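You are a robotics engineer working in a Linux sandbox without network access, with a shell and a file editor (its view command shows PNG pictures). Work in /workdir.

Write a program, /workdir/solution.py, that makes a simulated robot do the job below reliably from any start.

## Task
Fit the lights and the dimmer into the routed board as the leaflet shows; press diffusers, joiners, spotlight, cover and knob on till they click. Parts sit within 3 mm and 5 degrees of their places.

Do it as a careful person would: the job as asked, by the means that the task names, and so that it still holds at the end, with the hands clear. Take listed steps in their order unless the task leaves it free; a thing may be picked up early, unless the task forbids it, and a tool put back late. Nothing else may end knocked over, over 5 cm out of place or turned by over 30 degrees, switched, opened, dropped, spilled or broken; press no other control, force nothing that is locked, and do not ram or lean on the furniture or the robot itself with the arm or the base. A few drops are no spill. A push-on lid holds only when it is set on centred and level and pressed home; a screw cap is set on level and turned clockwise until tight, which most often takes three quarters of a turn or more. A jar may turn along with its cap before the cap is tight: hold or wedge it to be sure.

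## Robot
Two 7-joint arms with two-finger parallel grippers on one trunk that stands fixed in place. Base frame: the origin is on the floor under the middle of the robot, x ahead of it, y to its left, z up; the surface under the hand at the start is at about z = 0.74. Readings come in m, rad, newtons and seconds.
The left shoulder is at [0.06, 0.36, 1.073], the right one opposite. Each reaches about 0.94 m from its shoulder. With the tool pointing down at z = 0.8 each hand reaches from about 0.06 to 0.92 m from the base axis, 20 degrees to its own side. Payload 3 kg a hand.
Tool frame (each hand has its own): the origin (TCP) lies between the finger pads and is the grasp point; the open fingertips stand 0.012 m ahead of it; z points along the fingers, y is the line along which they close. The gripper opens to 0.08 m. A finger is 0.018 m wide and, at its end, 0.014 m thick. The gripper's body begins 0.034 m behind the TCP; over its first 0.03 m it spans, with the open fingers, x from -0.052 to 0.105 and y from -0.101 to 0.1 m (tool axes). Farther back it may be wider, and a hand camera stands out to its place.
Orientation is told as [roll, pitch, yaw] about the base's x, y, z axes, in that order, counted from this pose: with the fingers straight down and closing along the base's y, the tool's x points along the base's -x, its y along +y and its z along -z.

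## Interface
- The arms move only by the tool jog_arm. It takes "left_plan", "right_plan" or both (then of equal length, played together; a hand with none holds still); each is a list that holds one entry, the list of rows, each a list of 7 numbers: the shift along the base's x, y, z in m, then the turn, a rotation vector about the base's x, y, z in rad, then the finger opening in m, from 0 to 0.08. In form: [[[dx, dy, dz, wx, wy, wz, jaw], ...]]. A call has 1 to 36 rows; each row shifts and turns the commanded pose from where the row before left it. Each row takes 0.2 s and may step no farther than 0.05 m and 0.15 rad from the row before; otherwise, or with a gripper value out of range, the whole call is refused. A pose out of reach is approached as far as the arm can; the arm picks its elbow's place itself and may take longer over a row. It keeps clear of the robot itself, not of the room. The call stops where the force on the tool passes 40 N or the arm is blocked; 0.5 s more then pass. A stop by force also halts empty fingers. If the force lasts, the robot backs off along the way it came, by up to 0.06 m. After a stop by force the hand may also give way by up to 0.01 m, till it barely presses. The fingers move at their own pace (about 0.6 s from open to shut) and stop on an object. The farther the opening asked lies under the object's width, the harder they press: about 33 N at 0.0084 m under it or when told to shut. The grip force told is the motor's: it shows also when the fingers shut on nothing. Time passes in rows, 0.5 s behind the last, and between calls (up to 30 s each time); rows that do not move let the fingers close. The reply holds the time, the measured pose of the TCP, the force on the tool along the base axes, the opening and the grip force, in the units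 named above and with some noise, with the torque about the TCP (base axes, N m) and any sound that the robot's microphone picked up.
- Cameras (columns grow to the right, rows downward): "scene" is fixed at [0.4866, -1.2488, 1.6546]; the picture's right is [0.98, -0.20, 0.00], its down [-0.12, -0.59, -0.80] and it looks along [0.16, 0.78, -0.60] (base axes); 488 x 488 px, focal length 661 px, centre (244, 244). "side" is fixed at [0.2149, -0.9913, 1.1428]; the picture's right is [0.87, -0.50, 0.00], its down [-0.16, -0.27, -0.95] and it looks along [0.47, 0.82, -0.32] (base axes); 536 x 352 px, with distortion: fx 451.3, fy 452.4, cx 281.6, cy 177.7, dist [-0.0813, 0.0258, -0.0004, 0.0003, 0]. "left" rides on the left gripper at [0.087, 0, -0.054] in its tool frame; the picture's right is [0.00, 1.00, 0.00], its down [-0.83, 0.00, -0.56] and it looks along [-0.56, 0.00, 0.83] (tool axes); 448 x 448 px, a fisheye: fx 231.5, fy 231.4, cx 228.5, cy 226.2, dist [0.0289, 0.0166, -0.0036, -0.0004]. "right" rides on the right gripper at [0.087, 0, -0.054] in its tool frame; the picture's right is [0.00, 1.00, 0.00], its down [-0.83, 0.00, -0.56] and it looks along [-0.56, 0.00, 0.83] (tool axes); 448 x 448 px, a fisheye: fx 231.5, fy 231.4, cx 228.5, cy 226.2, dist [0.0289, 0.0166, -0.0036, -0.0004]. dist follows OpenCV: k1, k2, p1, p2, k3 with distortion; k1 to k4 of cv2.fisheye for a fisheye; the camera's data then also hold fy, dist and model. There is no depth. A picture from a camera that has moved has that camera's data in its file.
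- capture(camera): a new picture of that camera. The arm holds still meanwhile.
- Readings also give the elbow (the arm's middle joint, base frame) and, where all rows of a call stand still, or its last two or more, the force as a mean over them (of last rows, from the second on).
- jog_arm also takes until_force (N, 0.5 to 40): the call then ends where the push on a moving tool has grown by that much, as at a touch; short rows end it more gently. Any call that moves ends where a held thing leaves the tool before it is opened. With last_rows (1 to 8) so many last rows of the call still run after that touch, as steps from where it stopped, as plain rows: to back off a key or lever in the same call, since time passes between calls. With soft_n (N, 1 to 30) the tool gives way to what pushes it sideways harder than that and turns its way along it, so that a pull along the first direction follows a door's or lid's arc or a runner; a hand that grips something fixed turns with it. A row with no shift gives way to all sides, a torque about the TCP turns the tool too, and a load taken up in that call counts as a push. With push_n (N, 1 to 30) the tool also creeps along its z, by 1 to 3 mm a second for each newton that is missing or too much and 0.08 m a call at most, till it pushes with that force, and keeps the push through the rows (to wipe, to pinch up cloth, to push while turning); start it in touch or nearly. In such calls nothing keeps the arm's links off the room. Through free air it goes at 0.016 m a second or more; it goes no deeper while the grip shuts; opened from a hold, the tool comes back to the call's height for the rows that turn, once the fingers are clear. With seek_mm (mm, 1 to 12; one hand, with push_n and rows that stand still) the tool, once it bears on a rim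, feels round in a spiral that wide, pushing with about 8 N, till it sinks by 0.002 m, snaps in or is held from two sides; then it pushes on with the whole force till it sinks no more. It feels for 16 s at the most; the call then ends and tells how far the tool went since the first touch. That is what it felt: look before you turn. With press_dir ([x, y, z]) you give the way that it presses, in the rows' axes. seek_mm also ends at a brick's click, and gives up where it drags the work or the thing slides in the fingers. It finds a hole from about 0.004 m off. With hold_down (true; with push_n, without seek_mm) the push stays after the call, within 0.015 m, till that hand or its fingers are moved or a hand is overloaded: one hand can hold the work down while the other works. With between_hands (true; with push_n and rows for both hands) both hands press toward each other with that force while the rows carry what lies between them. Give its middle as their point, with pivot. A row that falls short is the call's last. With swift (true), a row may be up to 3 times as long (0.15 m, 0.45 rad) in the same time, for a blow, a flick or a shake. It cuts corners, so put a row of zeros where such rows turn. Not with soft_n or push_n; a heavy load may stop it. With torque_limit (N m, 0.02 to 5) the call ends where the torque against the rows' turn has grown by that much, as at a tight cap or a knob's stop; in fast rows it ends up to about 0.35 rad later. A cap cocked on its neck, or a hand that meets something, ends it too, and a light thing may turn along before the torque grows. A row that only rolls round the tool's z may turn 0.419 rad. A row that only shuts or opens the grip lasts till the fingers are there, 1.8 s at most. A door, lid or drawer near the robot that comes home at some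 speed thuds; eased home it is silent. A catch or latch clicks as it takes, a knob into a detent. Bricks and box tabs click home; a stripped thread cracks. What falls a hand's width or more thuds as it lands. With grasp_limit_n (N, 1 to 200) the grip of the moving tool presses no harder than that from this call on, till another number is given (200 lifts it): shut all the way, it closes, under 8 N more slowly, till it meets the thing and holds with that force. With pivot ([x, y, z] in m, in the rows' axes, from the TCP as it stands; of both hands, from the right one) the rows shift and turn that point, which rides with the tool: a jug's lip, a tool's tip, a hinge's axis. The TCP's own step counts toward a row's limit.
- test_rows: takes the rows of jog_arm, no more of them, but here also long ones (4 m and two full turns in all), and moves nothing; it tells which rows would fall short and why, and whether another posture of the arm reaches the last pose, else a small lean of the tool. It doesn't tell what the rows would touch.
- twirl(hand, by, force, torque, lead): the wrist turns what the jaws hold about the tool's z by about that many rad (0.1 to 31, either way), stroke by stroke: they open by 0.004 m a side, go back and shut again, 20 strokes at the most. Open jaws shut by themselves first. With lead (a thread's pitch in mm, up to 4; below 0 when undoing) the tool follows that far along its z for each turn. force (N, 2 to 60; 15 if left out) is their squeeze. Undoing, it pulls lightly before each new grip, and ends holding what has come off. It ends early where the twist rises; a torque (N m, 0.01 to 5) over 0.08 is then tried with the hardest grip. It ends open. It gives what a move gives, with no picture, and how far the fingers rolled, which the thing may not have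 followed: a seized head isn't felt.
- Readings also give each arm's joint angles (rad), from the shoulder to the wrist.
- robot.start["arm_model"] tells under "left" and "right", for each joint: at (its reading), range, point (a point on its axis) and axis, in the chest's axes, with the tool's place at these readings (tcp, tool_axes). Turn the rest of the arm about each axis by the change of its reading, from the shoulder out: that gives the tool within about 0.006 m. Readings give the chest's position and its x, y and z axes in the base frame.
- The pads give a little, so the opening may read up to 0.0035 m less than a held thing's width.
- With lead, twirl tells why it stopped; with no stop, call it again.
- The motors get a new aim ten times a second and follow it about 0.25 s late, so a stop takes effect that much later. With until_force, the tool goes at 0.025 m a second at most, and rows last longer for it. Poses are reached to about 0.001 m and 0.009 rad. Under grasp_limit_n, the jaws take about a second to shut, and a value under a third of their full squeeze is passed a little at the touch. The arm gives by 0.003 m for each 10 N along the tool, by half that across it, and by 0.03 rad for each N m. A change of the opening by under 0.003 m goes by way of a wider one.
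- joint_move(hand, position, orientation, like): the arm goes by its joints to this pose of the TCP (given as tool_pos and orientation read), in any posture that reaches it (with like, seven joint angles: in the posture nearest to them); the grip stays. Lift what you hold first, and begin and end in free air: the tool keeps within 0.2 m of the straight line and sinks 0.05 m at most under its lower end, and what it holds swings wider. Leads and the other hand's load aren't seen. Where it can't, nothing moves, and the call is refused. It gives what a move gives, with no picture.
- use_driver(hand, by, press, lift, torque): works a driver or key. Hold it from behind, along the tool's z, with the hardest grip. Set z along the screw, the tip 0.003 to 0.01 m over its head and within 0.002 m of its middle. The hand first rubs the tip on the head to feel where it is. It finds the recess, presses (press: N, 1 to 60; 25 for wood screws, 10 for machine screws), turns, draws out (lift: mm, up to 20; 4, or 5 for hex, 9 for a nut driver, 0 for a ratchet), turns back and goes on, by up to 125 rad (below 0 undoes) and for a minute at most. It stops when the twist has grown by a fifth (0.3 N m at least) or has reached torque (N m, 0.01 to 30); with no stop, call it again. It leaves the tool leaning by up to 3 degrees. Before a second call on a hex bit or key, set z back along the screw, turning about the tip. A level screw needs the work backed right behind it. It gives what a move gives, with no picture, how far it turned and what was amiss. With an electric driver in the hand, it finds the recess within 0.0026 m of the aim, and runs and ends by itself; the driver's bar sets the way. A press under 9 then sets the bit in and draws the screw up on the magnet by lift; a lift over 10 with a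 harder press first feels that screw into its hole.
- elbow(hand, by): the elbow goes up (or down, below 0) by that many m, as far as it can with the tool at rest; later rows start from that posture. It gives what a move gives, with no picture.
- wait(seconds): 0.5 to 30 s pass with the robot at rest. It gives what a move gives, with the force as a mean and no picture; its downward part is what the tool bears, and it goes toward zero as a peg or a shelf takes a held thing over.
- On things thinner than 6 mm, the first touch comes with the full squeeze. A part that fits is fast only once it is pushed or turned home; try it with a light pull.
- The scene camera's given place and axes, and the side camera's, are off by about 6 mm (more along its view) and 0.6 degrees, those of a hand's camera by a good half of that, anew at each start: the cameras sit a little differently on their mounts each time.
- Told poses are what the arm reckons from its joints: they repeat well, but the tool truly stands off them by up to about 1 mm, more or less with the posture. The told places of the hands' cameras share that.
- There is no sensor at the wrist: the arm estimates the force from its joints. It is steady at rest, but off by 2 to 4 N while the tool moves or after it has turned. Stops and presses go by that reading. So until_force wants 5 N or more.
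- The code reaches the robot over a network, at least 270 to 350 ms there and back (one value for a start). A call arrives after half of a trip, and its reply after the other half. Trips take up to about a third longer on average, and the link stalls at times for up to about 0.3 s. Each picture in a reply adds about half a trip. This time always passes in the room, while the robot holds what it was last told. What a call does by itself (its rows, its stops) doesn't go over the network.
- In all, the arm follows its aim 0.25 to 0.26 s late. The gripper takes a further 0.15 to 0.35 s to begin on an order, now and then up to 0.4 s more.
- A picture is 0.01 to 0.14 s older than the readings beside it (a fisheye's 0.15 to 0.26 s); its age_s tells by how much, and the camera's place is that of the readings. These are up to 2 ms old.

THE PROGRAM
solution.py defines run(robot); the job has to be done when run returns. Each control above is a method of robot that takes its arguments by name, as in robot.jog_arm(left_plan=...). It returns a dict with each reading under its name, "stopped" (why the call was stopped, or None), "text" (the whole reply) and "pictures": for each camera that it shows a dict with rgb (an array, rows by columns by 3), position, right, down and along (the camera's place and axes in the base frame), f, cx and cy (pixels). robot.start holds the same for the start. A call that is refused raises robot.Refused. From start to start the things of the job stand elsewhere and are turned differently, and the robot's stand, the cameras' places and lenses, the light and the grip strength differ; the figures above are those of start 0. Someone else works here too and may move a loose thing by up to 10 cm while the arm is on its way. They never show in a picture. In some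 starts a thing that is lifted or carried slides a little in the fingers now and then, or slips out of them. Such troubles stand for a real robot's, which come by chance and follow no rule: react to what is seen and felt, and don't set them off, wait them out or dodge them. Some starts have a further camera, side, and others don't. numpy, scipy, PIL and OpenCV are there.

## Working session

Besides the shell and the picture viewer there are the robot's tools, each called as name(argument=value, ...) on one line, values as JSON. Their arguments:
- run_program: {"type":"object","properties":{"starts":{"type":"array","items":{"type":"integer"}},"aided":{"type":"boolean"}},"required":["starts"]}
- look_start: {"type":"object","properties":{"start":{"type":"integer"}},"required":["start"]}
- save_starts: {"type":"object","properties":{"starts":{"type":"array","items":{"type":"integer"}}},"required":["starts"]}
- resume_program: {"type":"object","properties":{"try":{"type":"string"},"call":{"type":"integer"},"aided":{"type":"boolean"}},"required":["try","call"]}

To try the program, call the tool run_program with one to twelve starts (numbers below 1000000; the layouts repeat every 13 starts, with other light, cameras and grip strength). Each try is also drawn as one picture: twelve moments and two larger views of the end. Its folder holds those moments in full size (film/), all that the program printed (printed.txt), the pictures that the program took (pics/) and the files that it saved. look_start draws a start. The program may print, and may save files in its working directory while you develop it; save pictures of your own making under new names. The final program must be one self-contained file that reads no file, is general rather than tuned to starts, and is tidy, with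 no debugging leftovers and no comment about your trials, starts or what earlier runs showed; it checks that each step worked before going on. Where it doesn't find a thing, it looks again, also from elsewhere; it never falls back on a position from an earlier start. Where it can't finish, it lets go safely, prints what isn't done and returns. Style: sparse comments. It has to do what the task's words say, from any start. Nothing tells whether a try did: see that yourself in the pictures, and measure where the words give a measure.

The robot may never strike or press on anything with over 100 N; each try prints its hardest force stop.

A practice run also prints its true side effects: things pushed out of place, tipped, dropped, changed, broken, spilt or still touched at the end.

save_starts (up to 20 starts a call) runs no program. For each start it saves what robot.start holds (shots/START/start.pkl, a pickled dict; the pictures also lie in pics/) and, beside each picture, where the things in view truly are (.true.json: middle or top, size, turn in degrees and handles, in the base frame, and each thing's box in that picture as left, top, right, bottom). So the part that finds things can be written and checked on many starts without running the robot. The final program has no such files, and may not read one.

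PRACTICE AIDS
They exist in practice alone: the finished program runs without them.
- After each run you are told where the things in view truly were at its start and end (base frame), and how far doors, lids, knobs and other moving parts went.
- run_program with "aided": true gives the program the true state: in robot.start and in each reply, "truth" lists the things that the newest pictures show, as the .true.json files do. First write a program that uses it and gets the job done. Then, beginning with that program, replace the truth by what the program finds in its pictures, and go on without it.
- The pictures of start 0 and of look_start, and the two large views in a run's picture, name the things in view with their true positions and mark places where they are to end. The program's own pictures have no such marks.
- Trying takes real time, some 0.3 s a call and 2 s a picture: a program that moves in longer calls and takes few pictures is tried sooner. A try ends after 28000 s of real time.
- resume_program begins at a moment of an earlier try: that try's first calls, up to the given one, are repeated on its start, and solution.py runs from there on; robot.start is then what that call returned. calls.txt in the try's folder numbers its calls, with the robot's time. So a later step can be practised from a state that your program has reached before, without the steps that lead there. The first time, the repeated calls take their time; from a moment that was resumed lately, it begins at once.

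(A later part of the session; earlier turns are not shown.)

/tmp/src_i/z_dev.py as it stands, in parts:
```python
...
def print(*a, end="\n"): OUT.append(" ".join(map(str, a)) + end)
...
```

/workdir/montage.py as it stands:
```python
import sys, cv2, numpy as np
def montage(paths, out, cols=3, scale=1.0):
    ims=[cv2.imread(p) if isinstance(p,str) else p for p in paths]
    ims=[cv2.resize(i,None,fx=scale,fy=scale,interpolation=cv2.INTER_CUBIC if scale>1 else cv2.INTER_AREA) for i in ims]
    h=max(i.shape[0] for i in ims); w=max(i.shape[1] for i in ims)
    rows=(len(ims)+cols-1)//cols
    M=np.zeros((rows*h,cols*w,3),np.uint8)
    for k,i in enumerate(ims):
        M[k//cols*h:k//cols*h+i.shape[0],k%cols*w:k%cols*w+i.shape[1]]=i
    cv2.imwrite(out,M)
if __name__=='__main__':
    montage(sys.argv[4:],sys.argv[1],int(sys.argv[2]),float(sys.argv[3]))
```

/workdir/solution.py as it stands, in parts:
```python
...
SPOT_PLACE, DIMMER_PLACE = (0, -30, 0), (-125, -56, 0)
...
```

run_program(starts=[104,105,106,107,108,109,110])

```text
start 104: the program ran to its end; ended at 547 s after 257 calls; force stops 0; side effects: none; picture: runs/038_start104/film.png
truly, at the start (base frame, m): routed board middle [0.783, -0.09, 0.752], turned 85.0 degrees; long light bar middle [0.759, 0.118, 0.748], turned -1.0 degrees; medium light bar middle [0.736, 0.27, 0.748], turned 32.0 degrees; short light bar middle [0.615, 0.293, 0.748], turned 25.0 degrees; dimmer module middle [0.636, -0.409, 0.759], turned 39.0 degrees; long diffuser middle [0.72, 0.189, 0.748], turned -8.0 degrees; medium diffuser middle [0.904, 0.3, 0.748], turned 32.0 degrees; short diffuser middle [0.606, 0.046, 0.748], turned -173.0 degrees; round joiner middle [0.693, -0.521, 0.751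], turned -66.0 degrees; round joiner middle [0.867, -0.308, 0.751], turned -28.0 degrees; round joiner middle [0.815, -0.413, 0.751], turned 2.0 degrees; round spotlight middle [0.726, -0.35, 0.751], turned 83.0 degrees; dimmer cover middle [0.853, -0.484, 0.747], turned -50.0 degrees; dimmer knob middle [0.723, -0.608, 0.749], turned -108.0 degrees
truly, at the end (base frame, m): routed board middle [0.78, -0.092, 0.752], turned 84.0 degrees; long light bar middle [0.71, -0.085, 0.762], turned 84.0 degrees; medium light bar middle [0.792, 0.032, 0.762], turned -6.0 degrees; short light bar middle [0.75, -0.215, 0.762], turned -6.0 degrees; dimmer module middle [0.823, -0.222, 0.773], turned 84.0 degrees; long diffuser middle [0.71, -0.085, 0.773], turned -96.0 degrees; medium diffuser middle [0.792, 0.032, 0.773], turned -6.0 degrees; short diffuser middle [0.75, -0.215, 0.773], turned 174.0 degrees; round joiner middle [0.698, -0.21, 0.765], turned -42.0 degrees; round joiner middle [0.862, 0.025, 0.765], turned -4.0 degrees; round joiner middle [0.722, 0.039, 0.765], turned 42.0 degrees; round spotlight middle [0.81, -0.095, 0.766], turned 107.0 degrees; dimmer cover middle [0.823, -0.222, 0.772], turned -6.0 degrees; dimmer knob middle [0.823, -0.222, 0.789], turned -83.0 degrees; black plug middle [0.658, -0.695, 0.747], turned 90.0 degrees; yellow plug middle [0.704, -0.705, 0.747], turned 90.0 degrees
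all parts fitted

start 105: the program ran to its end; ended at 744 s after 317 calls; force stops 0; side effects: none; picture: runs/038_start105/film.png
truly, at the start (base frame, m): routed board middle [0.748, -0.036, 0.752], turned -88.0 degrees; long light bar middle [0.676, 0.18, 0.748], turned -2.0 degrees; medium light bar middle [0.909, 0.346, 0.748], turned 42.0 degrees; short light bar middle [0.619, 0.297, 0.748], turned 20.0 degrees; dimmer module middle [0.582, -0.22, 0.759], turned 96.0 degrees; long diffuser middle [0.769, 0.22, 0.748], turned 1.0 degrees; medium diffuser middle [0.745, 0.292, 0.748], turned -36.0 degrees; short diffuser middle [0.677, 0.383, 0.748], turned 163.0 degrees; round joiner middle [0.621, -0.314, 0.751], turned -60.0 degrees; round joiner middle [0.762, -0.284, 0.751], turned 42.0 degrees; round joiner middle [0.768, -0.475, 0.751], turned 56.0 degrees; round spotlight middle [0.616, -0.524, 0.751], turned 45.0 degrees; dimmer cover middle [0.929, -0.284, 0.747], turned -28.0 degrees; dimmer knob middle [0.634, -0.401, 0.749], turned -150.0 degrees
truly, at the end (base frame, m): routed board middle [0.744, -0.035, 0.752], turned -88.0 degrees; long light bar middle [0.814, -0.032, 0.762], turned -88.0 degrees; medium light bar middle [0.748, -0.16, 0.762], turned 2.0 degrees; short light bar middle [0.757, 0.09, 0.762], turned 2.0 degrees; dimmer module middle [0.683, 0.088, 0.773], turned 92.0 degrees; long diffuser middle [0.814, -0.032, 0.773], turned -88.0 degrees; medium diffuser middle [0.748, -0.16, 0.773], turned -178.0 degrees; short diffuser middle [0.757, 0.09, 0.773], turned -178.0 degrees; round joiner middle [0.818, -0.157, 0.765], turned -43.0 degrees; round joiner middle [0.678, -0.162, 0.765], turned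 60.0 degrees; round joiner middle [0.81, 0.092, 0.765], turned 124.0 degrees; round spotlight middle [0.714, -0.036, 0.765], turned 93.0 degrees; dimmer cover middle [0.683, 0.088, 0.772], turned 2.0 degrees; dimmer knob middle [0.683, 0.088, 0.789], turned -103.0 degrees; black plug middle [0.658, -0.645, 0.747], turned 90.0 degrees; yellow plug middle [0.704, -0.655, 0.747], turned 90.0 degrees
all parts fitted

start 106: the program ran to its end; ended at 749 s after 318 calls; force stops 0; side effects: none; picture: runs/038_start106/film.png
truly, at the start (base frame, m): routed board middle [0.74, -0.045, 0.752], turned 2.0 degrees; long light bar middle [0.769, 0.179, 0.748], turned 0.0 degrees; medium light bar middle [0.808, 0.285, 0.748], turned 0.0 degrees; short light bar middle [0.796, 0.124, 0.748], turned -10.0 degrees; dimmer module middle [0.665, -0.364, 0.759], turned -87.0 degrees; long diffuser middle [0.786, 0.238, 0.748], turned 1.0 degrees; medium diffuser middle [0.659, 0.304, 0.748], turned -177.0 degrees; short diffuser middle [0.605, 0.207, 0.748], turned 63.0 degrees; round joiner middle [0.935, -0.356, 0.751], turned 8.0 degrees; round joiner middle [0.66, -0.203, 0.751], turned -142.0 degrees; round joiner middle [0.828, -0.454, 0.751], turned -175.0 degrees; round spotlight middle [0.736, -0.21, 0.751], turned 100.0 degrees; dimmer cover middle [0.826, -0.308, 0.747], turned 76.0 degrees; dimmer knob middle [0.896, -0.233, 0.749], turned -21.0 degrees; blue plug middle [0.612, -0.755, 0.747], turned 90.0 degrees; black plug middle [0.658, -0.645, 0.747], turned 90.0 degrees
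truly, at the end (base frame, m): routed board middle [0.737, -0.045, 0.752], turned 1.0 degrees; long light bar middle [0.736, 0.025, 0.762], turned 1.0 degrees; medium light bar middle [0.862, -0.043, 0.762], turned -89.0 degrees; short light bar middle [0.612, -0.029, 0.762], turned 91.0 degrees; dimmer module middle [0.614, -0.103, 0.773], turned -89.0 degrees; long diffuser middle [0.736, 0.025, 0.773], turned 1.0 degrees; medium diffuser middle [0.862, -0.043, 0.773], turned -89.0 degrees; short diffuser middle [0.612, -0.029, 0.773], turned 91.0 degrees; round joiner middle [0.864, -0.112, 0.765], turned -51.0 degrees; round joiner middle [0.611, 0.023, 0.765], turned -111.0 degrees; round joiner middle [0.861, 0.028, 0.765], turned -124.0 degrees; round spotlight middle [0.738, -0.075, 0.766], turned 116.0 degrees; dimmer cover middle [0.614, -0.103, 0.772], turned 91.0 degrees; dimmer knob middle [0.614, -0.103, 0.789], turned -50.0 degrees; black plug middle [0.658, -0.645, 0.747], turned 90.0 degrees; yellow plug middle [0.704, -0.655, 0.747], turned 90.0 degrees
all parts fitted

start 107: the program ran to its end; ended at 774 s after 335 calls; force stops 0; side effects: none; picture: runs/038_start107/film.png
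truly, at the start (base frame, m): routed board middle [0.787, 0.009, 0.752], turned -87.0 degrees; long light bar middle [0.803, 0.247, 0.748], turned 168.0 degrees; medium light bar middle [0.921, 0.4, 0.748], turned 177.0 degrees; short light bar middle [0.63, 0.268, 0.748], turned -162.0 degrees; dimmer module middle [0.763, -0.224, 0.759], turned -8.0 degrees; long diffuser middle [0.632, 0.09, 0.748], turned 85.0 degrees; medium diffuser middle [0.811, 0.344, 0.748], turned 116.0 degrees; short diffuser middle [0.638, 0.337, 0.748], turned 162.0 degrees; round joiner middle [0.593, -0.135, 0.751], turned 38.0 degrees; round joiner middle [0.656, -0.227, 0.751], turned -105.0 degrees; round joiner middle [0.635, -0.385, 0.751], turned 156.0 degrees; round spotlight middle [0.775, -0.33, 0.751], turned -152.0 degrees; dimmer cover middle [0.913, -0.339, 0.747], turned 108.0 degrees; dimmer knob middle [0.66, -0.282, 0.749], turned 126.0 degrees
truly, at the end (base frame, m): routed board middle [0.783, 0.012, 0.752], turned -86.0 degrees; long light bar middle [0.853, 0.017, 0.762], turned 95.0 degrees; medium light bar middle [0.793, -0.113, 0.762], turned -176.0 degrees; short light bar middle [0.791, 0.137, 0.762], turned -175.0 degrees; dimmer module middle [0.718, 0.131, 0.773], turned 4.0 degrees; long diffuser middle [0.853, 0.017, 0.773], turned 95.0 degrees; medium diffuser middle [0.793, -0.113, 0.773], turned 4.0 degrees; short diffuser middle [0.791, 0.137, 0.773], turned -175.0 degrees; round joiner middle [0.844, 0.142, 0.765], turned 119.0 degrees; round joiner middle [0.863, -0.108, 0.765], turned -100.0 degrees; round joiner middle [0.723, -0.118, 0.765], turned -170.0 degrees; round spotlight middle [0.754, 0.009, 0.765], turned -119.0 degrees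; dimmer cover middle [0.718, 0.131, 0.772], turned -175.0 degrees; dimmer knob middle [0.718, 0.131, 0.789], turned 161.0 degrees; black plug middle [0.658, -0.595, 0.747], turned 90.0 degrees; yellow plug middle [0.704, -0.605, 0.747], turned 90.0 degrees
all parts fitted

start 108: the program ran to its end; ended at 857 s after 360 calls; force stops 0; side effects: none; picture: runs/038_start108/film.png
truly, at the start (base frame, m): routed board middle [0.739, -0.082, 0.752], turned -179.0 degrees; long light bar middle [0.673, 0.077, 0.748], turned 3.0 degrees; medium light bar middle [0.603, 0.216, 0.748], turned -94.0 degrees; short light bar middle [0.824, 0.295, 0.748], turned -158.0 degrees; dimmer module middle [0.818, -0.338, 0.759], turned -117.0 degrees; long diffuser middle [0.748, 0.189, 0.748], turned 33.0 degrees; medium diffuser middle [0.674, 0.321, 0.748], turned 96.0 degrees; short diffuser middle [0.932, 0.285, 0.748], turned 125.0 degrees; round joiner middle [0.783, -0.471, 0.751], turned -17.0 degrees; round joiner middle [0.629, -0.236, 0.751], turned 104.0 degrees; round joiner middle [0.745, -0.332, 0.751], turned -46.0 degrees; round spotlight middle [0.654, -0.312, 0.751], turned 151.0 degrees; dimmer cover middle [0.694, -0.465, 0.747], turned -116.0 degrees; dimmer knob middle [0.625, -0.389, 0.749], turned -74.0 degrees
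truly, at the end (base frame, m): routed board middle [0.735, -0.082, 0.752], turned -179.0 degrees; long light bar middle [0.736, -0.152, 0.762], turned 1.0 degrees; medium light bar middle [0.61, -0.085, 0.762], turned -89.0 degrees; short light bar middle [0.86, -0.099, 0.762], turned 91.0 degrees; dimmer module middle [0.859, -0.024, 0.773], turned -89.0 degrees; long diffuser middle [0.736, -0.152, 0.773], turned 1.0 degrees; medium diffuser middle [0.61, -0.085, 0.773], turned 91.0 degrees; short diffuser middle [0.86, -0.099, 0.773], turned 91.0 degrees; round joiner middle [0.609, -0.014, 0.765], turned 14.0 degrees; round joiner middle [0.861, -0.151, 0.765], turned 105.0 degrees; round joiner middle [0.611, -0.154, 0.765], turned -32.0 degrees; round spotlight middle [0.735, -0.052, 0.765], turned 167.0 degrees; dimmer cover middle [0.859, -0.024, 0.772], turned -89.0 degrees; dimmer knob middle [0.859, -0.024, 0.789], turned -28.0 degrees; black plug middle [0.658, -0.645, 0.747], turned 90.0 degrees; yellow plug middle [0.704, -0.655, 0.747], turned 90.0 degrees
all parts fitted

start 109: the program ran to its end; ended at 835 s after 346 calls; force stops 0; side effects: none; picture: runs/038_start109/film.png
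truly, at the start (base frame, m): routed board middle [0.776, -0.038, 0.752], turned -90.0 degrees; long light bar middle [0.878, 0.338, 0.748], turned 160.0 degrees; medium light bar middle [0.823, 0.165, 0.748], turned 5.0 degrees; short light bar middle [0.716, 0.373, 0.748], turned 65.0 degrees; dimmer module middle [0.764, -0.286, 0.759], turned -176.0 degrees; long diffuser middle [0.769, 0.206, 0.748], turned 2.0 degrees; medium diffuser middle [0.904, 0.221, 0.748], turned 91.0 degrees; short diffuser middle [0.651, 0.264, 0.748], turned 17.0 degrees; round joiner middle [0.626, -0.19, 0.751], turned -91.0 degrees; round joiner middle [0.6, -0.082, 0.751], turned -166.0 degrees; round joiner middle [0.678, -0.45, 0.751], turned 146.0 degrees; round spotlight middle [0.86, -0.265, 0.751], turned -137.0 degrees; dimmer cover middle [0.684, -0.348, 0.747], turned -5.0 degrees; dimmer knob middle [0.854, -0.455, 0.749], turned -126.0 degrees
truly, at the end (base frame, m): routed board middle [0.773, -0.039, 0.752], turned -91.0 degrees; long light bar middle [0.842, -0.039, 0.762], turned 89.0 degrees; medium light bar middle [0.77, -0.164, 0.762], turned -1.0 degrees; short light bar middle [0.792, 0.086, 0.762], turned -1.0 degrees; dimmer module middle [0.718, 0.087, 0.773], turned 179.0 degrees; long diffuser middle [0.842, -0.039, 0.773], turned -91.0 degrees; medium diffuser middle [0.77, -0.164, 0.773], turned -1.0 degrees; short diffuser middle [0.792, 0.086, 0.773], turned -1.0 degrees; round joiner middle [0.844, 0.086, 0.765], turned -62.0 degrees; round joiner middle [0.701, -0.163, 0.765], turned -167.0 degrees; round joiner middle [0.841, -0.164, 0.765], turned 175.0 degrees; round spotlight middle [0.743, -0.038, 0.765], turned -120.0 degrees; dimmer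 cover middle [0.718, 0.087, 0.772], turned -1.0 degrees; dimmer knob middle [0.718, 0.087, 0.789], turned -81.0 degrees; black plug middle [0.658, -0.645, 0.747], turned 90.0 degrees; yellow plug middle [0.704, -0.655, 0.747], turned 90.0 degrees
all parts fitted

start 110: the program ran to its end; ended at 963 s after 393 calls; force stops 0; side effects: none; picture: runs/038_start110/film.png
truly, at the start (base frame, m): routed board middle [0.76, -0.05, 0.752], turned -90.0 degrees; long light bar middle [0.933, 0.252, 0.748], turned -90.0 degrees; medium light bar middle [0.672, 0.329, 0.748], turned 7.0 degrees; short light bar middle [0.732, 0.173, 0.748], turned -148.0 degrees; dimmer module middle [0.596, 0.038, 0.759], turned 103.0 degrees; long diffuser middle [0.735, 0.225, 0.748], turned 1.0 degrees; medium diffuser middle [0.788, 0.345, 0.748], turned 139.0 degrees; short diffuser middle [0.861, 0.176, 0.748], turned 16.0 degrees; round joiner middle [0.738, -0.518, 0.751], turned -34.0 degrees; round joiner middle [0.933, -0.388, 0.751], turned 23.0 degrees; round joiner middle [0.722, -0.286, 0.751], turned -55.0 degrees; round spotlight middle [0.65, -0.467, 0.751], turned -85.0 degrees; dimmer cover middle [0.759, -0.419, 0.747], turned -167.0 degrees; dimmer knob middle [0.779, -0.353, 0.749], turned -17.0 degrees
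truly, at the end (base frame, m): routed board middle [0.756, -0.05, 0.752], turned -90.0 degrees; long light bar middle [0.826, -0.051, 0.762], turned -90.0 degrees; medium light bar middle [0.755, -0.175, 0.762], turned -1.0 degrees; short light bar middle [0.774, 0.075, 0.762], turned 180.0 degrees; dimmer module middle [0.7, 0.075, 0.773], turned 90.0 degrees; long diffuser middle [0.826, -0.051, 0.773], turned -90.0 degrees; medium diffuser middle [0.755, -0.175, 0.773], turned -1.0 degrees; short diffuser middle [0.774, 0.075, 0.773], turned 0.0 degrees; round joiner middle [0.826, -0.176, 0.765], turned -10.0 degrees; round joiner middle [0.686, -0.175, 0.765], turned 37.0 degrees; round joiner middle [0.827, 0.074, 0.765], turned -10.0 degrees; round spotlight middle [0.726, -0.05, 0.766], turned -41.0 degrees; dimmer cover middle [0.7, 0.075, 0.772], turned -90.0 degrees; dimmer knob middle [0.7, 0.075, 0.789], turned 27.0 degrees; black plug middle [0.658, -0.645, 0.747], turned 90.0 degrees; yellow plug middle [0.704, -0.655, 0.747], turned 90.0 degrees
all parts fitted
```

```bash
cd /workdir && cmp solution.py /tmp/final_038.py && echo same && wc -l solution.py && ls | head -50
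```

```text
same
2160 solution.py
ba.pkl
ba.py
build.py
crops.py
dev.py
ed.py
exp.py
exps
fing.py
hand.py
he.py
lay.py
lib.py
lib0.py
montage.py
pics
runs
sheet.py
shots
show.py
solution.py
src
src_v1
start0
sv.py
sv2.py
sv3.py
t1.py
t10.py
t11.py
t12.py
t13.py
t14.py
t15.py
t16.py
t17.py
t18.py
t19.py
t2.py
t20.py
t21.py
t22.py
t3.py
t4.py
t5.py
t6.py
t7.py
t8.py
t9.py
v
```

run_program(starts=[111,112,113,114,115,116])

```text
start 111: the program ran to its end; ended at 635 s after 288 calls; force stops 0; side effects: none; picture: runs/039_start111/film.png
truly, at the start (base frame, m): routed board middle [0.778, -0.037, 0.752], turned -88.0 degrees; long light bar middle [0.721, 0.19, 0.748], turned -4.0 degrees; medium light bar middle [0.911, 0.297, 0.748], turned 34.0 degrees; short light bar middle [0.637, 0.309, 0.748], turned 107.0 degrees; dimmer module middle [0.77, -0.405, 0.759], turned 135.0 degrees; long diffuser middle [0.62, 0.014, 0.748], turned 90.0 degrees; medium diffuser middle [0.791, 0.259, 0.748], turned -173.0 degrees; short diffuser middle [0.781, 0.336, 0.748], turned 11.0 degrees; round joiner middle [0.659, -0.439, 0.751], turned -180.0 degrees; round joiner middle [0.62, -0.149, 0.751], turned -7.0 degrees; round joiner middle [0.615, -0.317, 0.751], turned -98.0 degrees; round spotlight middle [0.844, -0.31, 0.751], turned -136.0 degrees; dimmer cover middle [0.719, -0.326, 0.747], turned 104.0 degrees; dimmer knob middle [0.85, -0.432, 0.749], turned -94.0 degrees
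truly, at the end (base frame, m): routed board middle [0.773, -0.035, 0.752], turned -87.0 degrees; long light bar middle [0.843, -0.033, 0.762], turned -88.0 degrees; medium light bar middle [0.778, -0.16, 0.762], turned 3.0 degrees; short light bar middle [0.785, 0.09, 0.762], turned -177.0 degrees; dimmer module middle [0.712, 0.087, 0.773], turned -177.0 degrees; long diffuser middle [0.843, -0.033, 0.773], turned 92.0 degrees; medium diffuser middle [0.778, -0.16, 0.773], turned -177.0 degrees; short diffuser middle [0.785, 0.09, 0.773], turned 3.0 degrees; round joiner middle [0.837, 0.093, 0.765], turned -132.0 degrees; round joiner middle [0.709, -0.163, 0.765], turned -5.0 degrees; round joiner middle [0.849, -0.157, 0.765], turned -80.0 degrees; round spotlight middle [0.743, -0.037, 0.765], turned -103.0 degrees; dimmer cover middle [0.712, 0.087, 0.772], turned -178.0 degrees; dimmer knob middle [0.712, 0.087, 0.789], turned -46.0 degrees; black plug middle [0.658, -0.645, 0.747], turned 90.0 degrees; yellow plug middle [0.704, -0.655, 0.747], turned 90.0 degrees
all parts fitted

start 112: the program ran to its end; ended at 723 s after 308 calls; force stops 0; side effects: none; picture: runs/039_start112/film.png
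truly, at the start (base frame, m): routed board middle [0.756, -0.052, 0.752], turned 86.0 degrees; long light bar middle [0.788, 0.158, 0.748], turned 2.0 degrees; medium light bar middle [0.928, 0.304, 0.748], turned 93.0 degrees; short light bar middle [0.67, 0.402, 0.748], turned -166.0 degrees; dimmer module middle [0.765, -0.273, 0.759], turned 99.0 degrees; long diffuser middle [0.76, 0.217, 0.748], turned 6.0 degrees; medium diffuser middle [0.731, 0.337, 0.748], turned -175.0 degrees; short diffuser middle [0.63, 0.344, 0.748], turned 173.0 degrees; round joiner middle [0.67, -0.421, 0.751], turned -88.0 degrees; round joiner middle [0.912, -0.464, 0.751], turned 1.0 degrees; round joiner middle [0.738, -0.421, 0.751], turned 150.0 degrees; round spotlight middle [0.812, -0.344, 0.751], turned 3.0 degrees; dimmer cover middle [0.812, -0.422, 0.747], turned -91.0 degrees; dimmer knob middle [0.594, -0.3, 0.749], turned -129.0 degrees
truly, at the end (base frame, m): routed board middle [0.752, -0.055, 0.752], turned 86.0 degrees; long light bar middle [0.682, -0.051, 0.762], turned 86.0 degrees; medium light bar middle [0.76, 0.069, 0.762], turned -4.0 degrees; short light bar middle [0.726, -0.179, 0.762], turned 176.0 degrees; dimmer module middle [0.8, -0.183, 0.773], turned 86.0 degrees; long diffuser middle [0.682, -0.051, 0.773], turned -94.0 degrees; medium diffuser middle [0.76, 0.069, 0.773], turned 176.0 degrees; short diffuser middle [0.726, -0.179, 0.773], turned 176.0 degrees; round joiner middle [0.674, -0.175, 0.765], turned -62.0 degrees; round joiner middle [0.83, 0.065, 0.765], turned 42.0 degrees; round joiner middle [0.691, 0.074, 0.765], turned -169.0 degrees; round spotlight middle [0.782, -0.057, 0.765], turned 30.0 degrees; dimmer cover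 middle [0.8, -0.183, 0.772], turned -94.0 degrees; dimmer knob middle [0.8, -0.183, 0.789], turned -118.0 degrees; black plug middle [0.658, -0.645, 0.747], turned 90.0 degrees; yellow plug middle [0.704, -0.655, 0.747], turned 90.0 degrees
all parts fitted

start 113: the program ran to its end; ended at 555 s after 261 calls; force stops 0; side effects: none; picture: runs/039_start113/film.png
truly, at the start (base frame, m): routed board middle [0.775, 0.051, 0.752], turned -88.0 degrees; long light bar middle [0.777, 0.266, 0.748], turned 2.0 degrees; medium light bar middle [0.594, 0.391, 0.748], turned -77.0 degrees; short light bar middle [0.597, 0.246, 0.748], turned -103.0 degrees; dimmer module middle [0.612, -0.059, 0.759], turned 24.0 degrees; long diffuser middle [0.768, 0.319, 0.748], turned 6.0 degrees; medium diffuser middle [0.912, 0.391, 0.748], turned -154.0 degrees; short diffuser middle [0.785, 0.448, 0.748], turned -51.0 degrees; round joiner middle [0.595, 0.008, 0.751], turned -103.0 degrees; round joiner middle [0.8, -0.231, 0.751], turned -45.0 degrees; round joiner middle [0.703, -0.36, 0.751], turned -131.0 degrees; round spotlight middle [0.63, -0.251, 0.751], turned -46.0 degrees; dimmer cover middle [0.697, -0.454, 0.747], turned -1.0 degrees; dimmer knob middle [0.905, -0.313, 0.749], turned 118.0 degrees; black plug middle [0.658, -0.545, 0.747], turned 90.0 degrees; yellow plug middle [0.704, -0.555, 0.747], turned 90.0 degrees
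truly, at the end (base frame, m): routed board middle [0.771, 0.053, 0.752], turned -87.0 degrees; long light bar middle [0.84, 0.056, 0.762], turned 93.0 degrees; medium light bar middle [0.777, -0.072, 0.762], turned -177.0 degrees; short light bar middle [0.781, 0.178, 0.762], turned -177.0 degrees; dimmer module middle [0.708, 0.174, 0.773], turned 3.0 degrees; long diffuser middle [0.84, 0.056, 0.773], turned 93.0 degrees; medium diffuser middle [0.777, -0.072, 0.773], turned -177.0 degrees; short diffuser middle [0.781, 0.178, 0.773], turned 3.0 degrees; round joiner middle [0.834, 0.181, 0.765], turned -85.0 degrees; round joiner middle [0.708, -0.076, 0.765], turned -26.0 degrees; round joiner middle [0.847, -0.068, 0.765], turned -113.0 degrees; round spotlight middle [0.741, 0.051, 0.766], turned -28.0 degrees; dimmer cover middle [0.708, 0.174, 0.772], turned 3.0 degrees; dimmer knob middle [0.708, 0.174, 0.789], turned 151.0 degrees; black plug middle [0.658, -0.545, 0.747], turned 90.0 degrees; yellow plug middle [0.704, -0.555, 0.747], turned 90.0 degrees
all parts fitted

start 114: the program ran to its end; ended at 942 s after 408 calls; force stops 0; side effects: none; picture: runs/039_start114/film.png
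truly, at the start (base frame, m): routed board middle [0.759, 0.064, 0.752], turned -89.0 degrees; long light bar middle [0.593, 0.211, 0.748], turned 76.0 degrees; medium light bar middle [0.877, 0.403, 0.748], turned -92.0 degrees; short light bar middle [0.778, 0.29, 0.748], turned -156.0 degrees; dimmer module middle [0.661, -0.193, 0.759], turned 75.0 degrees; long diffuser middle [0.689, 0.359, 0.748], turned -1.0 degrees; medium diffuser middle [0.628, 0.45, 0.748], turned 47.0 degrees; short diffuser middle [0.758, 0.421, 0.748], turned -103.0 degrees; round joiner middle [0.831, -0.195, 0.751], turned -131.0 degrees; round joiner middle [0.604, -0.018, 0.751], turned -170.0 degrees; round joiner middle [0.598, -0.279, 0.751], turned -26.0 degrees; round spotlight middle [0.929, -0.241, 0.751], turned 147.0 degrees; dimmer cover middle [0.602, -0.122, 0.747], turned 92.0 degrees; dimmer knob middle [0.715, -0.347, 0.749], turned 66.0 degrees
truly, at the end (base frame, m): routed board middle [0.754, 0.064, 0.752], turned -88.0 degrees; long light bar middle [0.824, 0.066, 0.762], turned 92.0 degrees; medium light bar middle [0.758, -0.061, 0.762], turned -178.0 degrees; short light bar middle [0.767, 0.189, 0.762], turned -178.0 degrees; dimmer module middle [0.693, 0.187, 0.773], turned 92.0 degrees; long diffuser middle [0.824, 0.066, 0.773], turned 92.0 degrees; medium diffuser middle [0.758, -0.061, 0.773], turned 2.0 degrees; short diffuser middle [0.767, 0.189, 0.773], turned -178.0 degrees; round joiner middle [0.828, -0.058, 0.765], turned -129.0 degrees; round joiner middle [0.82, 0.191, 0.765], turned -123.0 degrees; round joiner middle [0.688, -0.063, 0.765], turned -9.0 degrees; round spotlight middle [0.724, 0.063, 0.766], turned 134.0 degrees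; dimmer cover middle [0.693, 0.187, 0.772], turned 92.0 degrees; dimmer knob middle [0.693, 0.187, 0.789], turned 128.0 degrees; black plug middle [0.658, -0.545, 0.747], turned 90.0 degrees; yellow plug middle [0.704, -0.555, 0.747], turned 90.0 degrees
all parts fitted

start 115: the program ran to its end; ended at 628 s after 289 calls; force stops 0; side effects: none; picture: runs/039_start115/film.png
truly, at the start (base frame, m): routed board middle [0.776, -0.033, 0.752], turned -91.0 degrees; long light bar middle [0.72, 0.182, 0.748], turned 8.0 degrees; medium light bar middle [0.907, 0.225, 0.748], turned 12.0 degrees; short light bar middle [0.921, 0.381, 0.748], turned 177.0 degrees; dimmer module middle [0.621, -0.109, 0.759], turned 92.0 degrees; long diffuser middle [0.808, 0.301, 0.748], turned -167.0 degrees; medium diffuser middle [0.678, 0.414, 0.748], turned -27.0 degrees; short diffuser middle [0.637, 0.271, 0.748], turned -29.0 degrees; round joiner middle [0.89, -0.34, 0.751], turned 102.0 degrees; round joiner middle [0.606, -0.436, 0.751], turned -51.0 degrees; round joiner middle [0.719, -0.266, 0.751], turned -95.0 degrees; round spotlight middle [0.806, -0.255, 0.751], turned -86.0 degrees; dimmer cover middle [0.808, -0.349, 0.747], turned 25.0 degrees; dimmer knob middle [0.655, -0.355, 0.749], turned 119.0 degrees; black plug middle [0.658, -0.595, 0.747], turned 90.0 degrees; red plug middle [0.75, -0.575, 0.747], turned 90.0 degrees
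truly, at the end (base frame, m): routed board middle [0.773, -0.035, 0.752], turned -91.0 degrees; long light bar middle [0.842, -0.037, 0.762], turned -91.0 degrees; medium light bar middle [0.77, -0.16, 0.762], turned -1.0 degrees; short light bar middle [0.792, 0.089, 0.762], turned 179.0 degrees; dimmer module middle [0.718, 0.09, 0.773], turned 89.0 degrees; long diffuser middle [0.842, -0.037, 0.773], turned 89.0 degrees; medium diffuser middle [0.77, -0.16, 0.773], turned 179.0 degrees; short diffuser middle [0.792, 0.089, 0.773], turned -1.0 degrees; round joiner middle [0.7, -0.159, 0.765], turned 101.0 degrees; round joiner middle [0.84, -0.162, 0.765], turned -23.0 degrees; round joiner middle [0.845, 0.088, 0.765], turned -66.0 degrees; round spotlight middle [0.743, -0.035, 0.765], turned -57.0 degrees; dimmer cover middle [0.718, 0.09, 0.772], turned 89.0 degrees; dimmer knob middle [0.718, 0.09, 0.789], turned 163.0 degrees; black plug middle [0.658, -0.595, 0.747], turned 90.0 degrees; yellow plug middle [0.704, -0.605, 0.747], turned 90.0 degrees
all parts fitted

start 116: the program ran to its end; ended at 605 s after 276 calls; force stops 0; side effects: none; picture: runs/039_start116/film.png
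truly, at the start (base frame, m): routed board middle [0.793, 0.068, 0.752], turned -94.0 degrees; long light bar middle [0.772, 0.285, 0.748], turned 4.0 degrees; medium light bar middle [0.862, 0.391, 0.748], turned -175.0 degrees; short light bar middle [0.632, 0.27, 0.748], turned 101.0 degrees; dimmer module middle [0.784, -0.277, 0.759], turned -2.0 degrees; long diffuser middle [0.683, 0.342, 0.748], turned -5.0 degrees; medium diffuser middle [0.724, 0.419, 0.748], turned -33.0 degrees; short diffuser middle [0.633, 0.448, 0.748], turned 72.0 degrees; round joiner middle [0.763, -0.354, 0.751], turned -128.0 degrees; round joiner middle [0.621, -0.429, 0.751], turned -49.0 degrees; round joiner middle [0.75, -0.192, 0.751], turned -109.0 degrees; round spotlight middle [0.595, -0.308, 0.751], turned 2.0 degrees; dimmer cover middle [0.6, -0.147, 0.747], turned 68.0 degrees; dimmer knob middle [0.629, -0.241, 0.749], turned 175.0 degrees
truly, at the end (base frame, m): routed board middle [0.787, 0.067, 0.752], turned -93.0 degrees; long light bar middle [0.857, 0.063, 0.762], turned -93.0 degrees; medium light bar middle [0.78, -0.057, 0.762], turned 177.0 degrees; short light bar middle [0.812, 0.191, 0.762], turned 177.0 degrees; dimmer module middle [0.738, 0.195, 0.773], turned -3.0 degrees; long diffuser middle [0.857, 0.063, 0.773], turned -93.0 degrees; medium diffuser middle [0.78, -0.057, 0.773], turned -3.0 degrees; short diffuser middle [0.812, 0.191, 0.773], turned -3.0 degrees; round joiner middle [0.711, -0.054, 0.765], turned -101.0 degrees; round joiner middle [0.85, -0.062, 0.765], turned -22.0 degrees; round joiner middle [0.864, 0.188, 0.765], turned -52.0 degrees; round spotlight middle [0.757, 0.069, 0.765], turned 29.0 degrees; dimmer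 cover middle [0.738, 0.195, 0.772], turned 87.0 degrees; dimmer knob middle [0.738, 0.195, 0.789], turned -142.0 degrees; black plug middle [0.658, -0.545, 0.747], turned 90.0 degrees; yellow plug middle [0.704, -0.555, 0.747], turned 90.0 degrees
all parts fitted
```

View /workdir/runs/039_start114/film.png

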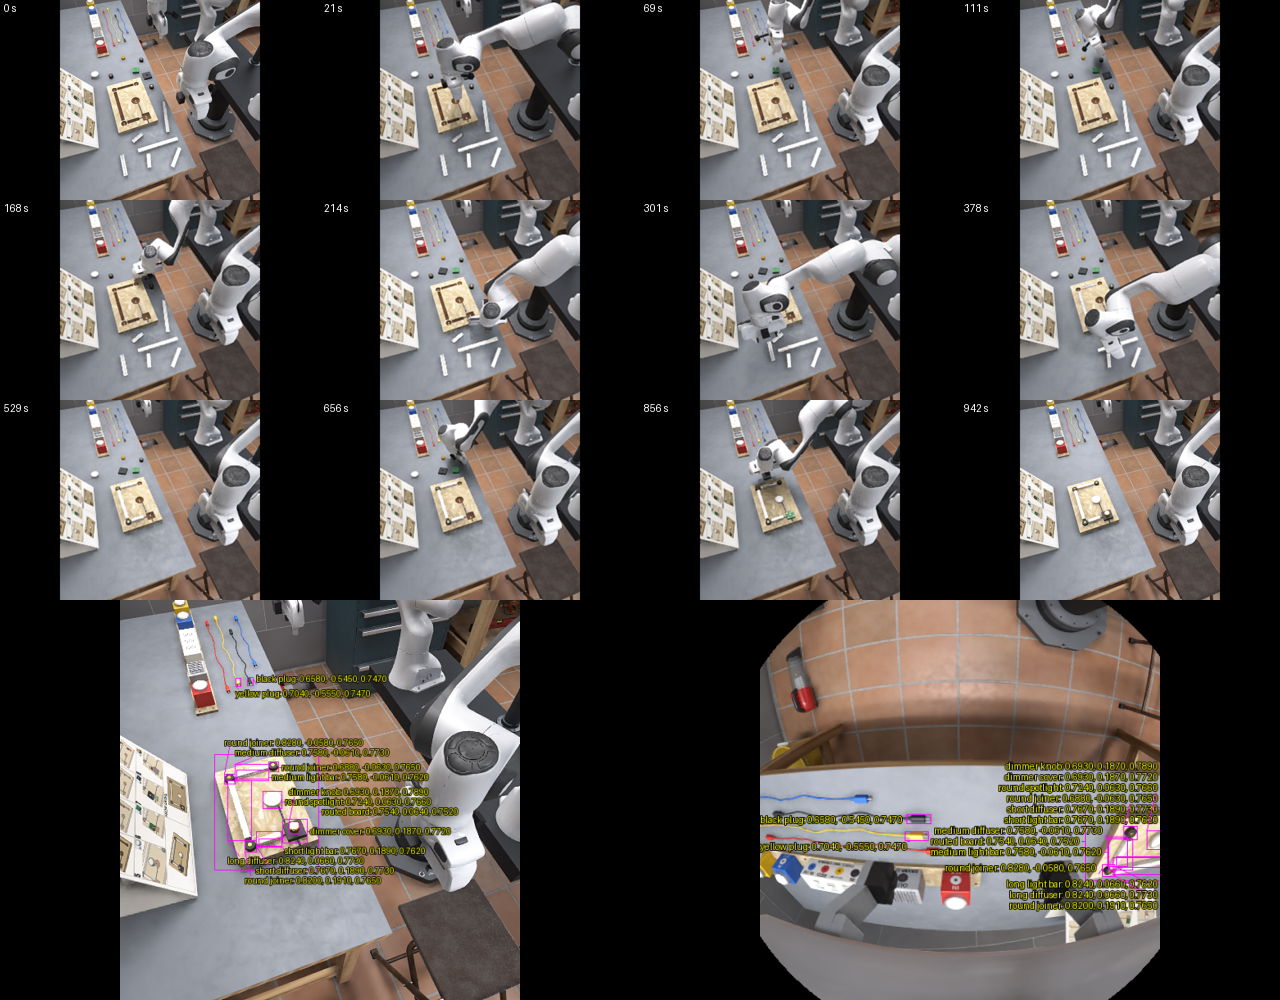

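```bash
cd /workdir && ls runs/039_start114 runs/038_start104; ls runs | tail -15; head -30 runs/039_start114/calls.txt | cut -c1-260; cat runs/039_start114/printed.txt | head; grep -n -i "slot\|SEAT\|LAYOUT\|PLACES" solution.py | head -40
```

```text
runs/038_start104:
calls.txt
film
film.png
pics
printed.txt
solution.py

runs/039_start114:
calls.txt
film
film.png
pics
printed.txt
solution.py
037_start101
037_start90
038_start104
038_start105
038_start106
038_start107
038_start108
038_start109
038_start110
039_start111
039_start112
039_start113
039_start114
039_start115
039_start116
1 5.2 s jog_arm
2 10.3 s jog_arm
3 10.6 s capture
4 16.1 s jog_arm
5 16.5 s capture
6 21.1 s jog_arm
7 21.4 s capture
8 25.8 s jog_arm
9 26.2 s capture
10 30.6 s jog_arm
11 30.9 s capture
12 35.2 s jog_arm
13 35.5 s capture
14 38.9 s jog_arm
15 39.2 s capture
16 46.2 s jog_arm
17 50.3 s jog_arm
18 50.6 s capture
19 55.3 s jog_arm
20 55.6 s capture
21 60.0 s jog_arm
22 60.4 s capture
23 64.8 s jog_arm
24 65.1 s capture
25 69.3 s jog_arm
26 69.7 s capture
27 73.1 s jog_arm
28 73.4 s capture
29 87.0 s jog_arm
30 87.3 s capture
all parts fitted
213:def led_places(length):
219:    leds = [loop((4, 3.2), 12, GOLD, (x, 0)) for x in led_places(length)]
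242:JOINER_PLACES = [(-125, 70, 0), (125, 70, 0), (125, -70, 0)]
245:           (49.6, SPOT_PLACE), ((45.6, 45.6), DIMMER_PLACE)] + [(31.6, at) for at in JOINER_PLACES]
580:    """The best places and headings for a set of (yaw, stencil) in a score map, each with room of that size."""
626:    """seat: place on the board. depth: how far it sinks into what guides it. tip: height of the fingertips on it.
627:    let_go: height over its seat at which it is released. base: the part that it goes on.
632:    seat: np.ndarray
639:    seated: bool = False
665:        self.last, self.pose, self.seated, self.searches = flat(*self.centre, yaw_of(self.pose)), None, False, 0
670:    def seat(place, z):
673:    bars = [Part(f"{size} light bar", light_bar(length), ("white",), seat(CHANNELS[size], 14), 0.01, 0.0065, 0.005)
675:    diffusers = [Part(f"{size} diffuser", diffuser(length), ("white",), seat(CHANNELS[size], 25), 0.005, 0.0065,
677:    joiners = [Part("joiner", JOINER, ("black", "gold"), seat(place, 14), 0.01, 0.0115) for place in JOINER_PLACES]
678:    spotlight = Part("spotlight", SPOTLIGHT, ("white",), seat(SPOT_PLACE, 14), 0.01, 0.0115)
679:    module = Part("dimmer module", MODULE, ("green",), seat(DIMMER_PLACE, 14), 0.01, 0.008, 0.0035)
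680:    cover = Part("dimmer cover", COVER, ("black",), seat(DIMMER_PLACE, 24), 0.01, 0.003, base=module)
681:    knob = Part("dimmer knob", KNOB, ("gold",), seat(DIMMER_PLACE, 40), 0.012, 0.003, base=module)
696:    """How much yellower a strip is at the places of a light bar's LEDs than between them."""
697:    x = led_places(shape.length / MM)
762:    """Places that have the part's colour and about its outline, as (match, x, y, yaw)."""
771:    """Places where the part seems to stand upright, as (quality, pose)."""
1185:                     if not part.seated and part.patience > 0 and (part.base is None or part.base.seated)), None)
1187:    def at_seat(self, part):
1188:        """Whether a loose part lies in or on its seat, so that a push may bring it home."""
1189:        off = inv(self.board @ part.seat) @ part.pose
1195:        return part.seated or rest_height(self.board, part.centre) > TABLE
1223:    def seat_grips(self, part, terrain, board=None):
1224:        seat = (self.board if board is None else board) @ part.seat
1225:        return Grips(part, shifted(seat, UP * part.let_go), self.reaches, terrain, ROOMS[1])
1238:        """Free places for a part, as (cost, pose): the best of each patch of the table."""
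1274:        seats = [grown(apply(self.board @ other.seat, other.shape.hull), 0.015) for other in self.parts]
1276:        spots = self.spots(shape, near, terrain, seats)
1332:    def reachable(self, part, seat):
1337:            return min(link("fit", part, grips, seat).cost, 7 + 2 * grips.cost.min())
1341:    def push(self, part, seat):
1342:        arm, *best = np.unravel_index(seat.cost.argmin(), seat.cost.shape)
1343:        return Move(seat.cost.min(), "push", part, arm, seat.tools[tuple(best)])
1345:    def toward_seat(self, part, without=()):
1346:        """The first move on the best way to the part's seat."""
```

```bash
cd /workdir && sed -n 236,247p solution.py; cat > /tmp/meas.py <<'E'
import numpy as np, itertools, importlib.util
sp=importlib.util.spec_from_file_location("s","/workdir/solution.py"); s=importlib.util.module_from_spec(sp); sp.loader.exec_module(s)
# order: board, long, medium, short bar, module, long, medium, short diffuser, 3 joiners, spot, cover, knob
D={111:[(.773,-.035,-87),(.843,-.033,-88),(.778,-.16,3),(.785,.09,-177),(.712,.087,-177),(.843,-.033,92),(.778,-.16,-177),(.785,.09,3),(.837,.093,0),(.709,-.163,0),(.849,-.157,0),(.743,-.037,0),(.712,.087,-178),(.712,.087,0)],
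112:[(.752,-.055,86),(.682,-.051,86),(.76,.069,-4),(.726,-.179,176),(.8,-.183,86),(.682,-.051,-94),(.76,.069,176),(.726,-.179,176),(.674,-.175,0),(.83,.065,0),(.691,.074,0),(.782,-.057,0),(.8,-.183,-94),(.8,-.183,0)],
113:[(.771,.053,-87),(.84,.056,93),(.777,-.072,-177),(.781,.178,-177),(.708,.174,3),(.84,.056,93),(.777,-.072,-177),(.781,.178,3),(.834,.181,0),(.708,-.076,0),(.847,-.068,0),(.741,.051,0),(.708,.174,3),(.708,.174,0)],
114:[(.754,.064,-88),(.824,.066,92),(.758,-.061,-178),(.767,.189,-178),(.693,.187,92),(.824,.066,92),(.758,-.061,2),(.767,.189,-178),(.828,-.058,0),(.82,.191,0),(.688,-.063,0),(.724,.063,0),(.693,.187,92),(.693,.187,0)],
115:[(.773,-.035,-91),(.842,-.037,-91),(.77,-.16,-1),(.792,.089,179),(.718,.09,89),(.842,-.037,89),(.77,-.16,179),(.792,.089,-1),(.7,-.159,0),(.84,-.162,0),(.845,.088,0),(.743,-.035,0),(.718,.09,89),(.718,.09,0)],
116:[(.787,.067,-93),(.857,.063,-93),(.78,-.057,177),(.812,.191,177),(.738,.195,-3),(.857,.063,-93),(.78,-.057,-3),(.812,.191,-3),(.711,-.054,0),(.85,-.062,0),(.864,.188,0),(.757,.069,0),(.738,.195,87),(.738,.195,0)]}
C=s.CHANNELS
for k,v in D.items():
    v=np.array(v,float); b=v[0]; best=None
    for d in np.linspace(-.5,.5,21):
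        a=np.radians(b[2]+d); R=np.array([[np.cos(a),-np.sin(a)],[np.sin(a),np.cos(a)]])
        loc=(v[1:,:2]-b[:2])@R*1000
        bars=[C[n][:2] for n in ("long","medium","short")]
        for J in itertools.permutations([p[:2] for p in s.JOINER_PLACES]):
            want=np.array(bars+[s.DIMMER_PLACE[:2]]+bars+list(J)+[s.SPOT_PLACE[:2],s.DIMMER_PLACE[:2],s.DIMMER_PLACE[:2]],float)
            e=np.linalg.norm(loc-want,axis=1)
            if best is None or e.max()<best[0]: best=(e.max(),e)
    ang=[abs((v[i,2]-b[2]+45)%90-45) for i in (1,2,3,4,5,6,7,12)]
    print(k,"max mm %.1f"%best[0],"max deg",max(ang))
E
python /tmp/meas.py; for r in runs/038_* runs/039_*; do echo $r $(wc -l < $r/calls.txt) $(tail -1 $r/calls.txt) $(cat $r/printed.txt) $(cmp $r/solution.py solution.py && echo same); done; awk '{print $4,$5,$6,$7,$8}' runs/039_start114/calls.txt | sort | uniq -c
```

```text
               + [loop(5.6, 20.3, GOLD, at) for at in corners((-15, 15), (-15, 15))])
COVER = Shape([Prism((53, 53), 0, 15)],
              [loop((53, 53), 15), loop((53, 53), 0.3), loop(13.4, 15), loop((45.6, 45.6), 0, DARK)])
KNOB = Shape([Prism(28, 0, 18)], [loop(26.2, 18), loop(28, 0.8), loop(8.4, 0, DARK, weight=3)])
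LENGTHS = {"long": 210, "medium": 102, "short": 66}
CHANNELS = {"long": (0, 70, 0), "medium": (125, 0, 90), "short": (-125, 18, 90)}
JOINER_PLACES = [(-125, 70, 0), (125, 70, 0), (125, -70, 0)]
SPOT_PLACE, DIMMER_PLACE = (0, -30, 0), (-125, -56, 0)
POCKETS = [((211.6, 19.6), CHANNELS["long"]), ((19.6, 103.6), CHANNELS["medium"]), ((19.6, 67.6), CHANNELS["short"]),
           (49.6, SPOT_PLACE), ((45.6, 45.6), DIMMER_PLACE)] + [(31.6, at) for at in JOINER_PLACES]
BOARD = Shape([Prism((340, 220), 0, 24)],
              [loop((340, 220), 24)] + [loop(size, 24, DARK, at[:2]) for size, at in POCKETS])
111 max mm 1.1 max deg 1.0
112 max mm 0.8 max deg 0.0
113 max mm 1.3 max deg 0.0
114 max mm 0.8 max deg 0.0
115 max mm 1.4 max deg 0.0
116 max mm 0.8 max deg 0.0
runs/038_start104 257 257 547.0 s jog_arm all parts fitted same
runs/038_start105 317 317 743.8 s jog_arm all parts fitted same
runs/038_start106 318 318 748.7 s jog_arm all parts fitted same
runs/038_start107 335 335 774.0 s jog_arm all parts fitted same
runs/038_start108 360 360 857.1 s jog_arm all parts fitted same
runs/038_start109 346 346 834.5 s jog_arm all parts fitted same
runs/038_start110 393 393 963.2 s jog_arm all parts fitted same
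runs/039_start111 288 288 635.2 s jog_arm all parts fitted same
runs/039_start112 308 308 723.2 s jog_arm all parts fitted same
runs/039_start113 261 261 555.2 s jog_arm all parts fitted same
runs/039_start114 408 408 941.5 s jog_arm all parts fitted same
runs/039_start115 289 289 627.5 s jog_arm all parts fitted same
runs/039_start116 276 276 605.1 s jog_arm all parts fitted same
    100 capture    
    304 jog_arm    
      1 joint_move    
      3 wait    
```

```bash
cd /workdir && cat sheet.py; ls runs/039_start114/pics | wc -l; grep -n "open(\|DEV\|pickle\|truth\|import " solution.py | head -20; grep -n "print(" solution.py
```

```text
import sys,glob,json,cv2,re
from montage import montage
r,a,b=sys.argv[1],int(sys.argv[2]),int(sys.argv[3])
caps=[l.split() for l in open(f'runs/{r}/calls.txt') if 'capture' in l]
fs=[f for f in sorted(glob.glob(f'runs/{r}/pics/*.png')) if '/000_' not in f]
print(len(caps),len(fs),fs[:2]); ims=[]
for k in range(a,min(b,len(fs))):
    im=cv2.imread(fs[k])[:380]; j=json.load(open(fs[k][:-3]+'json'))
    cv2.putText(im,'%d c%s %ss %s'%(k,caps[k][0],caps[k][1],fs[k].split('_')[-1][0]),(5,372),0,.9,(0,255,255),2); ims.append(im)
montage(ims,'v/a.png',6,.6)
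208
2:import contextlib
3:import copy
4:import itertools
5:from dataclasses import dataclass
7:import cv2
8:import numpy as np
9:from numpy.linalg import inv, norm
10:from scipy.ndimage import maximum_filter1d
11:from scipy.optimize import least_squares
12:from scipy.signal import argrelmin
13:from scipy.spatial.transform import Rotation
314:    def open(self):
1516:    def open(self, gap):
1521:        self.open(0)
1876:            other.open(width + 0.008 if ready else opening)
1982:        arm.open(0.06)
2054:            arm.open(0)
473:    def footprint(self, points, margin=0.0):
516:        on_board = grid.footprint(apply(board, BOARD.hull))
517:        pockets = np.any([grid.footprint(apply(board, pocket_outline(*p)), 0.003) for p in POCKETS], 0)
572:    holes = np.any([grid.footprint(apply(pose, pocket_outline(*p))) for p in POCKETS], 0)
573:    wood = grid.footprint(apply(pose, BOARD.hull))
574:    band = grid.footprint(apply(pose, BOARD.hull), 0.015) & ~wood
591:        best[grid.footprint(taken)] = -1
611:    paper = np.clip(maps["white"] + maps["wood"], 0, 1) * ~grid.footprint(apply(board, BOARD.hull), 0.004)
816:    known = (maps["bare"] > 0.5) | grid.footprint(apply(board, BOARD.hull), 0.01)
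829:            maps["open"][grid.footprint(part.hull, 0.004)] = 0
1629:        maps["open"] *= self.open * ~OVERVIEW.footprint(apply(board, BOARD.hull), 0.004)
1688:        ground = scene.terrain(lost).height[MAP.footprint(apply(place, part.shape.hull), 0.005)]
1728:            tried[OVERVIEW.footprint(apply(place, part.shape.hull))] = True
2151:        print("not fitted: " + ", ".join(undone) if undone else "all parts fitted")
2159:        print("stopped:", repr(error))
```

```bash
cd /workdir && python sheet.py 039_start114 12 54 && cp v/a.png v/s1.png && python sheet.py 039_start114 54 100 && cp v/a.png v/s2.png; ls runs/039_start114/pics | head -20; cat runs/039_start114/pics/020_*.json
```

```text
100 100 ['runs/039_start114/pics/005_left.png', 'runs/039_start114/pics/008_left.png']
100 100 ['runs/039_start114/pics/005_left.png', 'runs/039_start114/pics/008_left.png']
000_left.json
000_left.png
000_right.json
000_right.png
000_scene.json
000_scene.png
000_side.json
000_side.png
005_left.json
005_left.png
008_left.json
008_left.png
010_left.json
010_left.png
013_left.json
013_left.png
016_left.json
016_left.png
018_left.json
018_left.pngcat: 'runs/039_start114/pics/020_*.json': No such file or directory
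```

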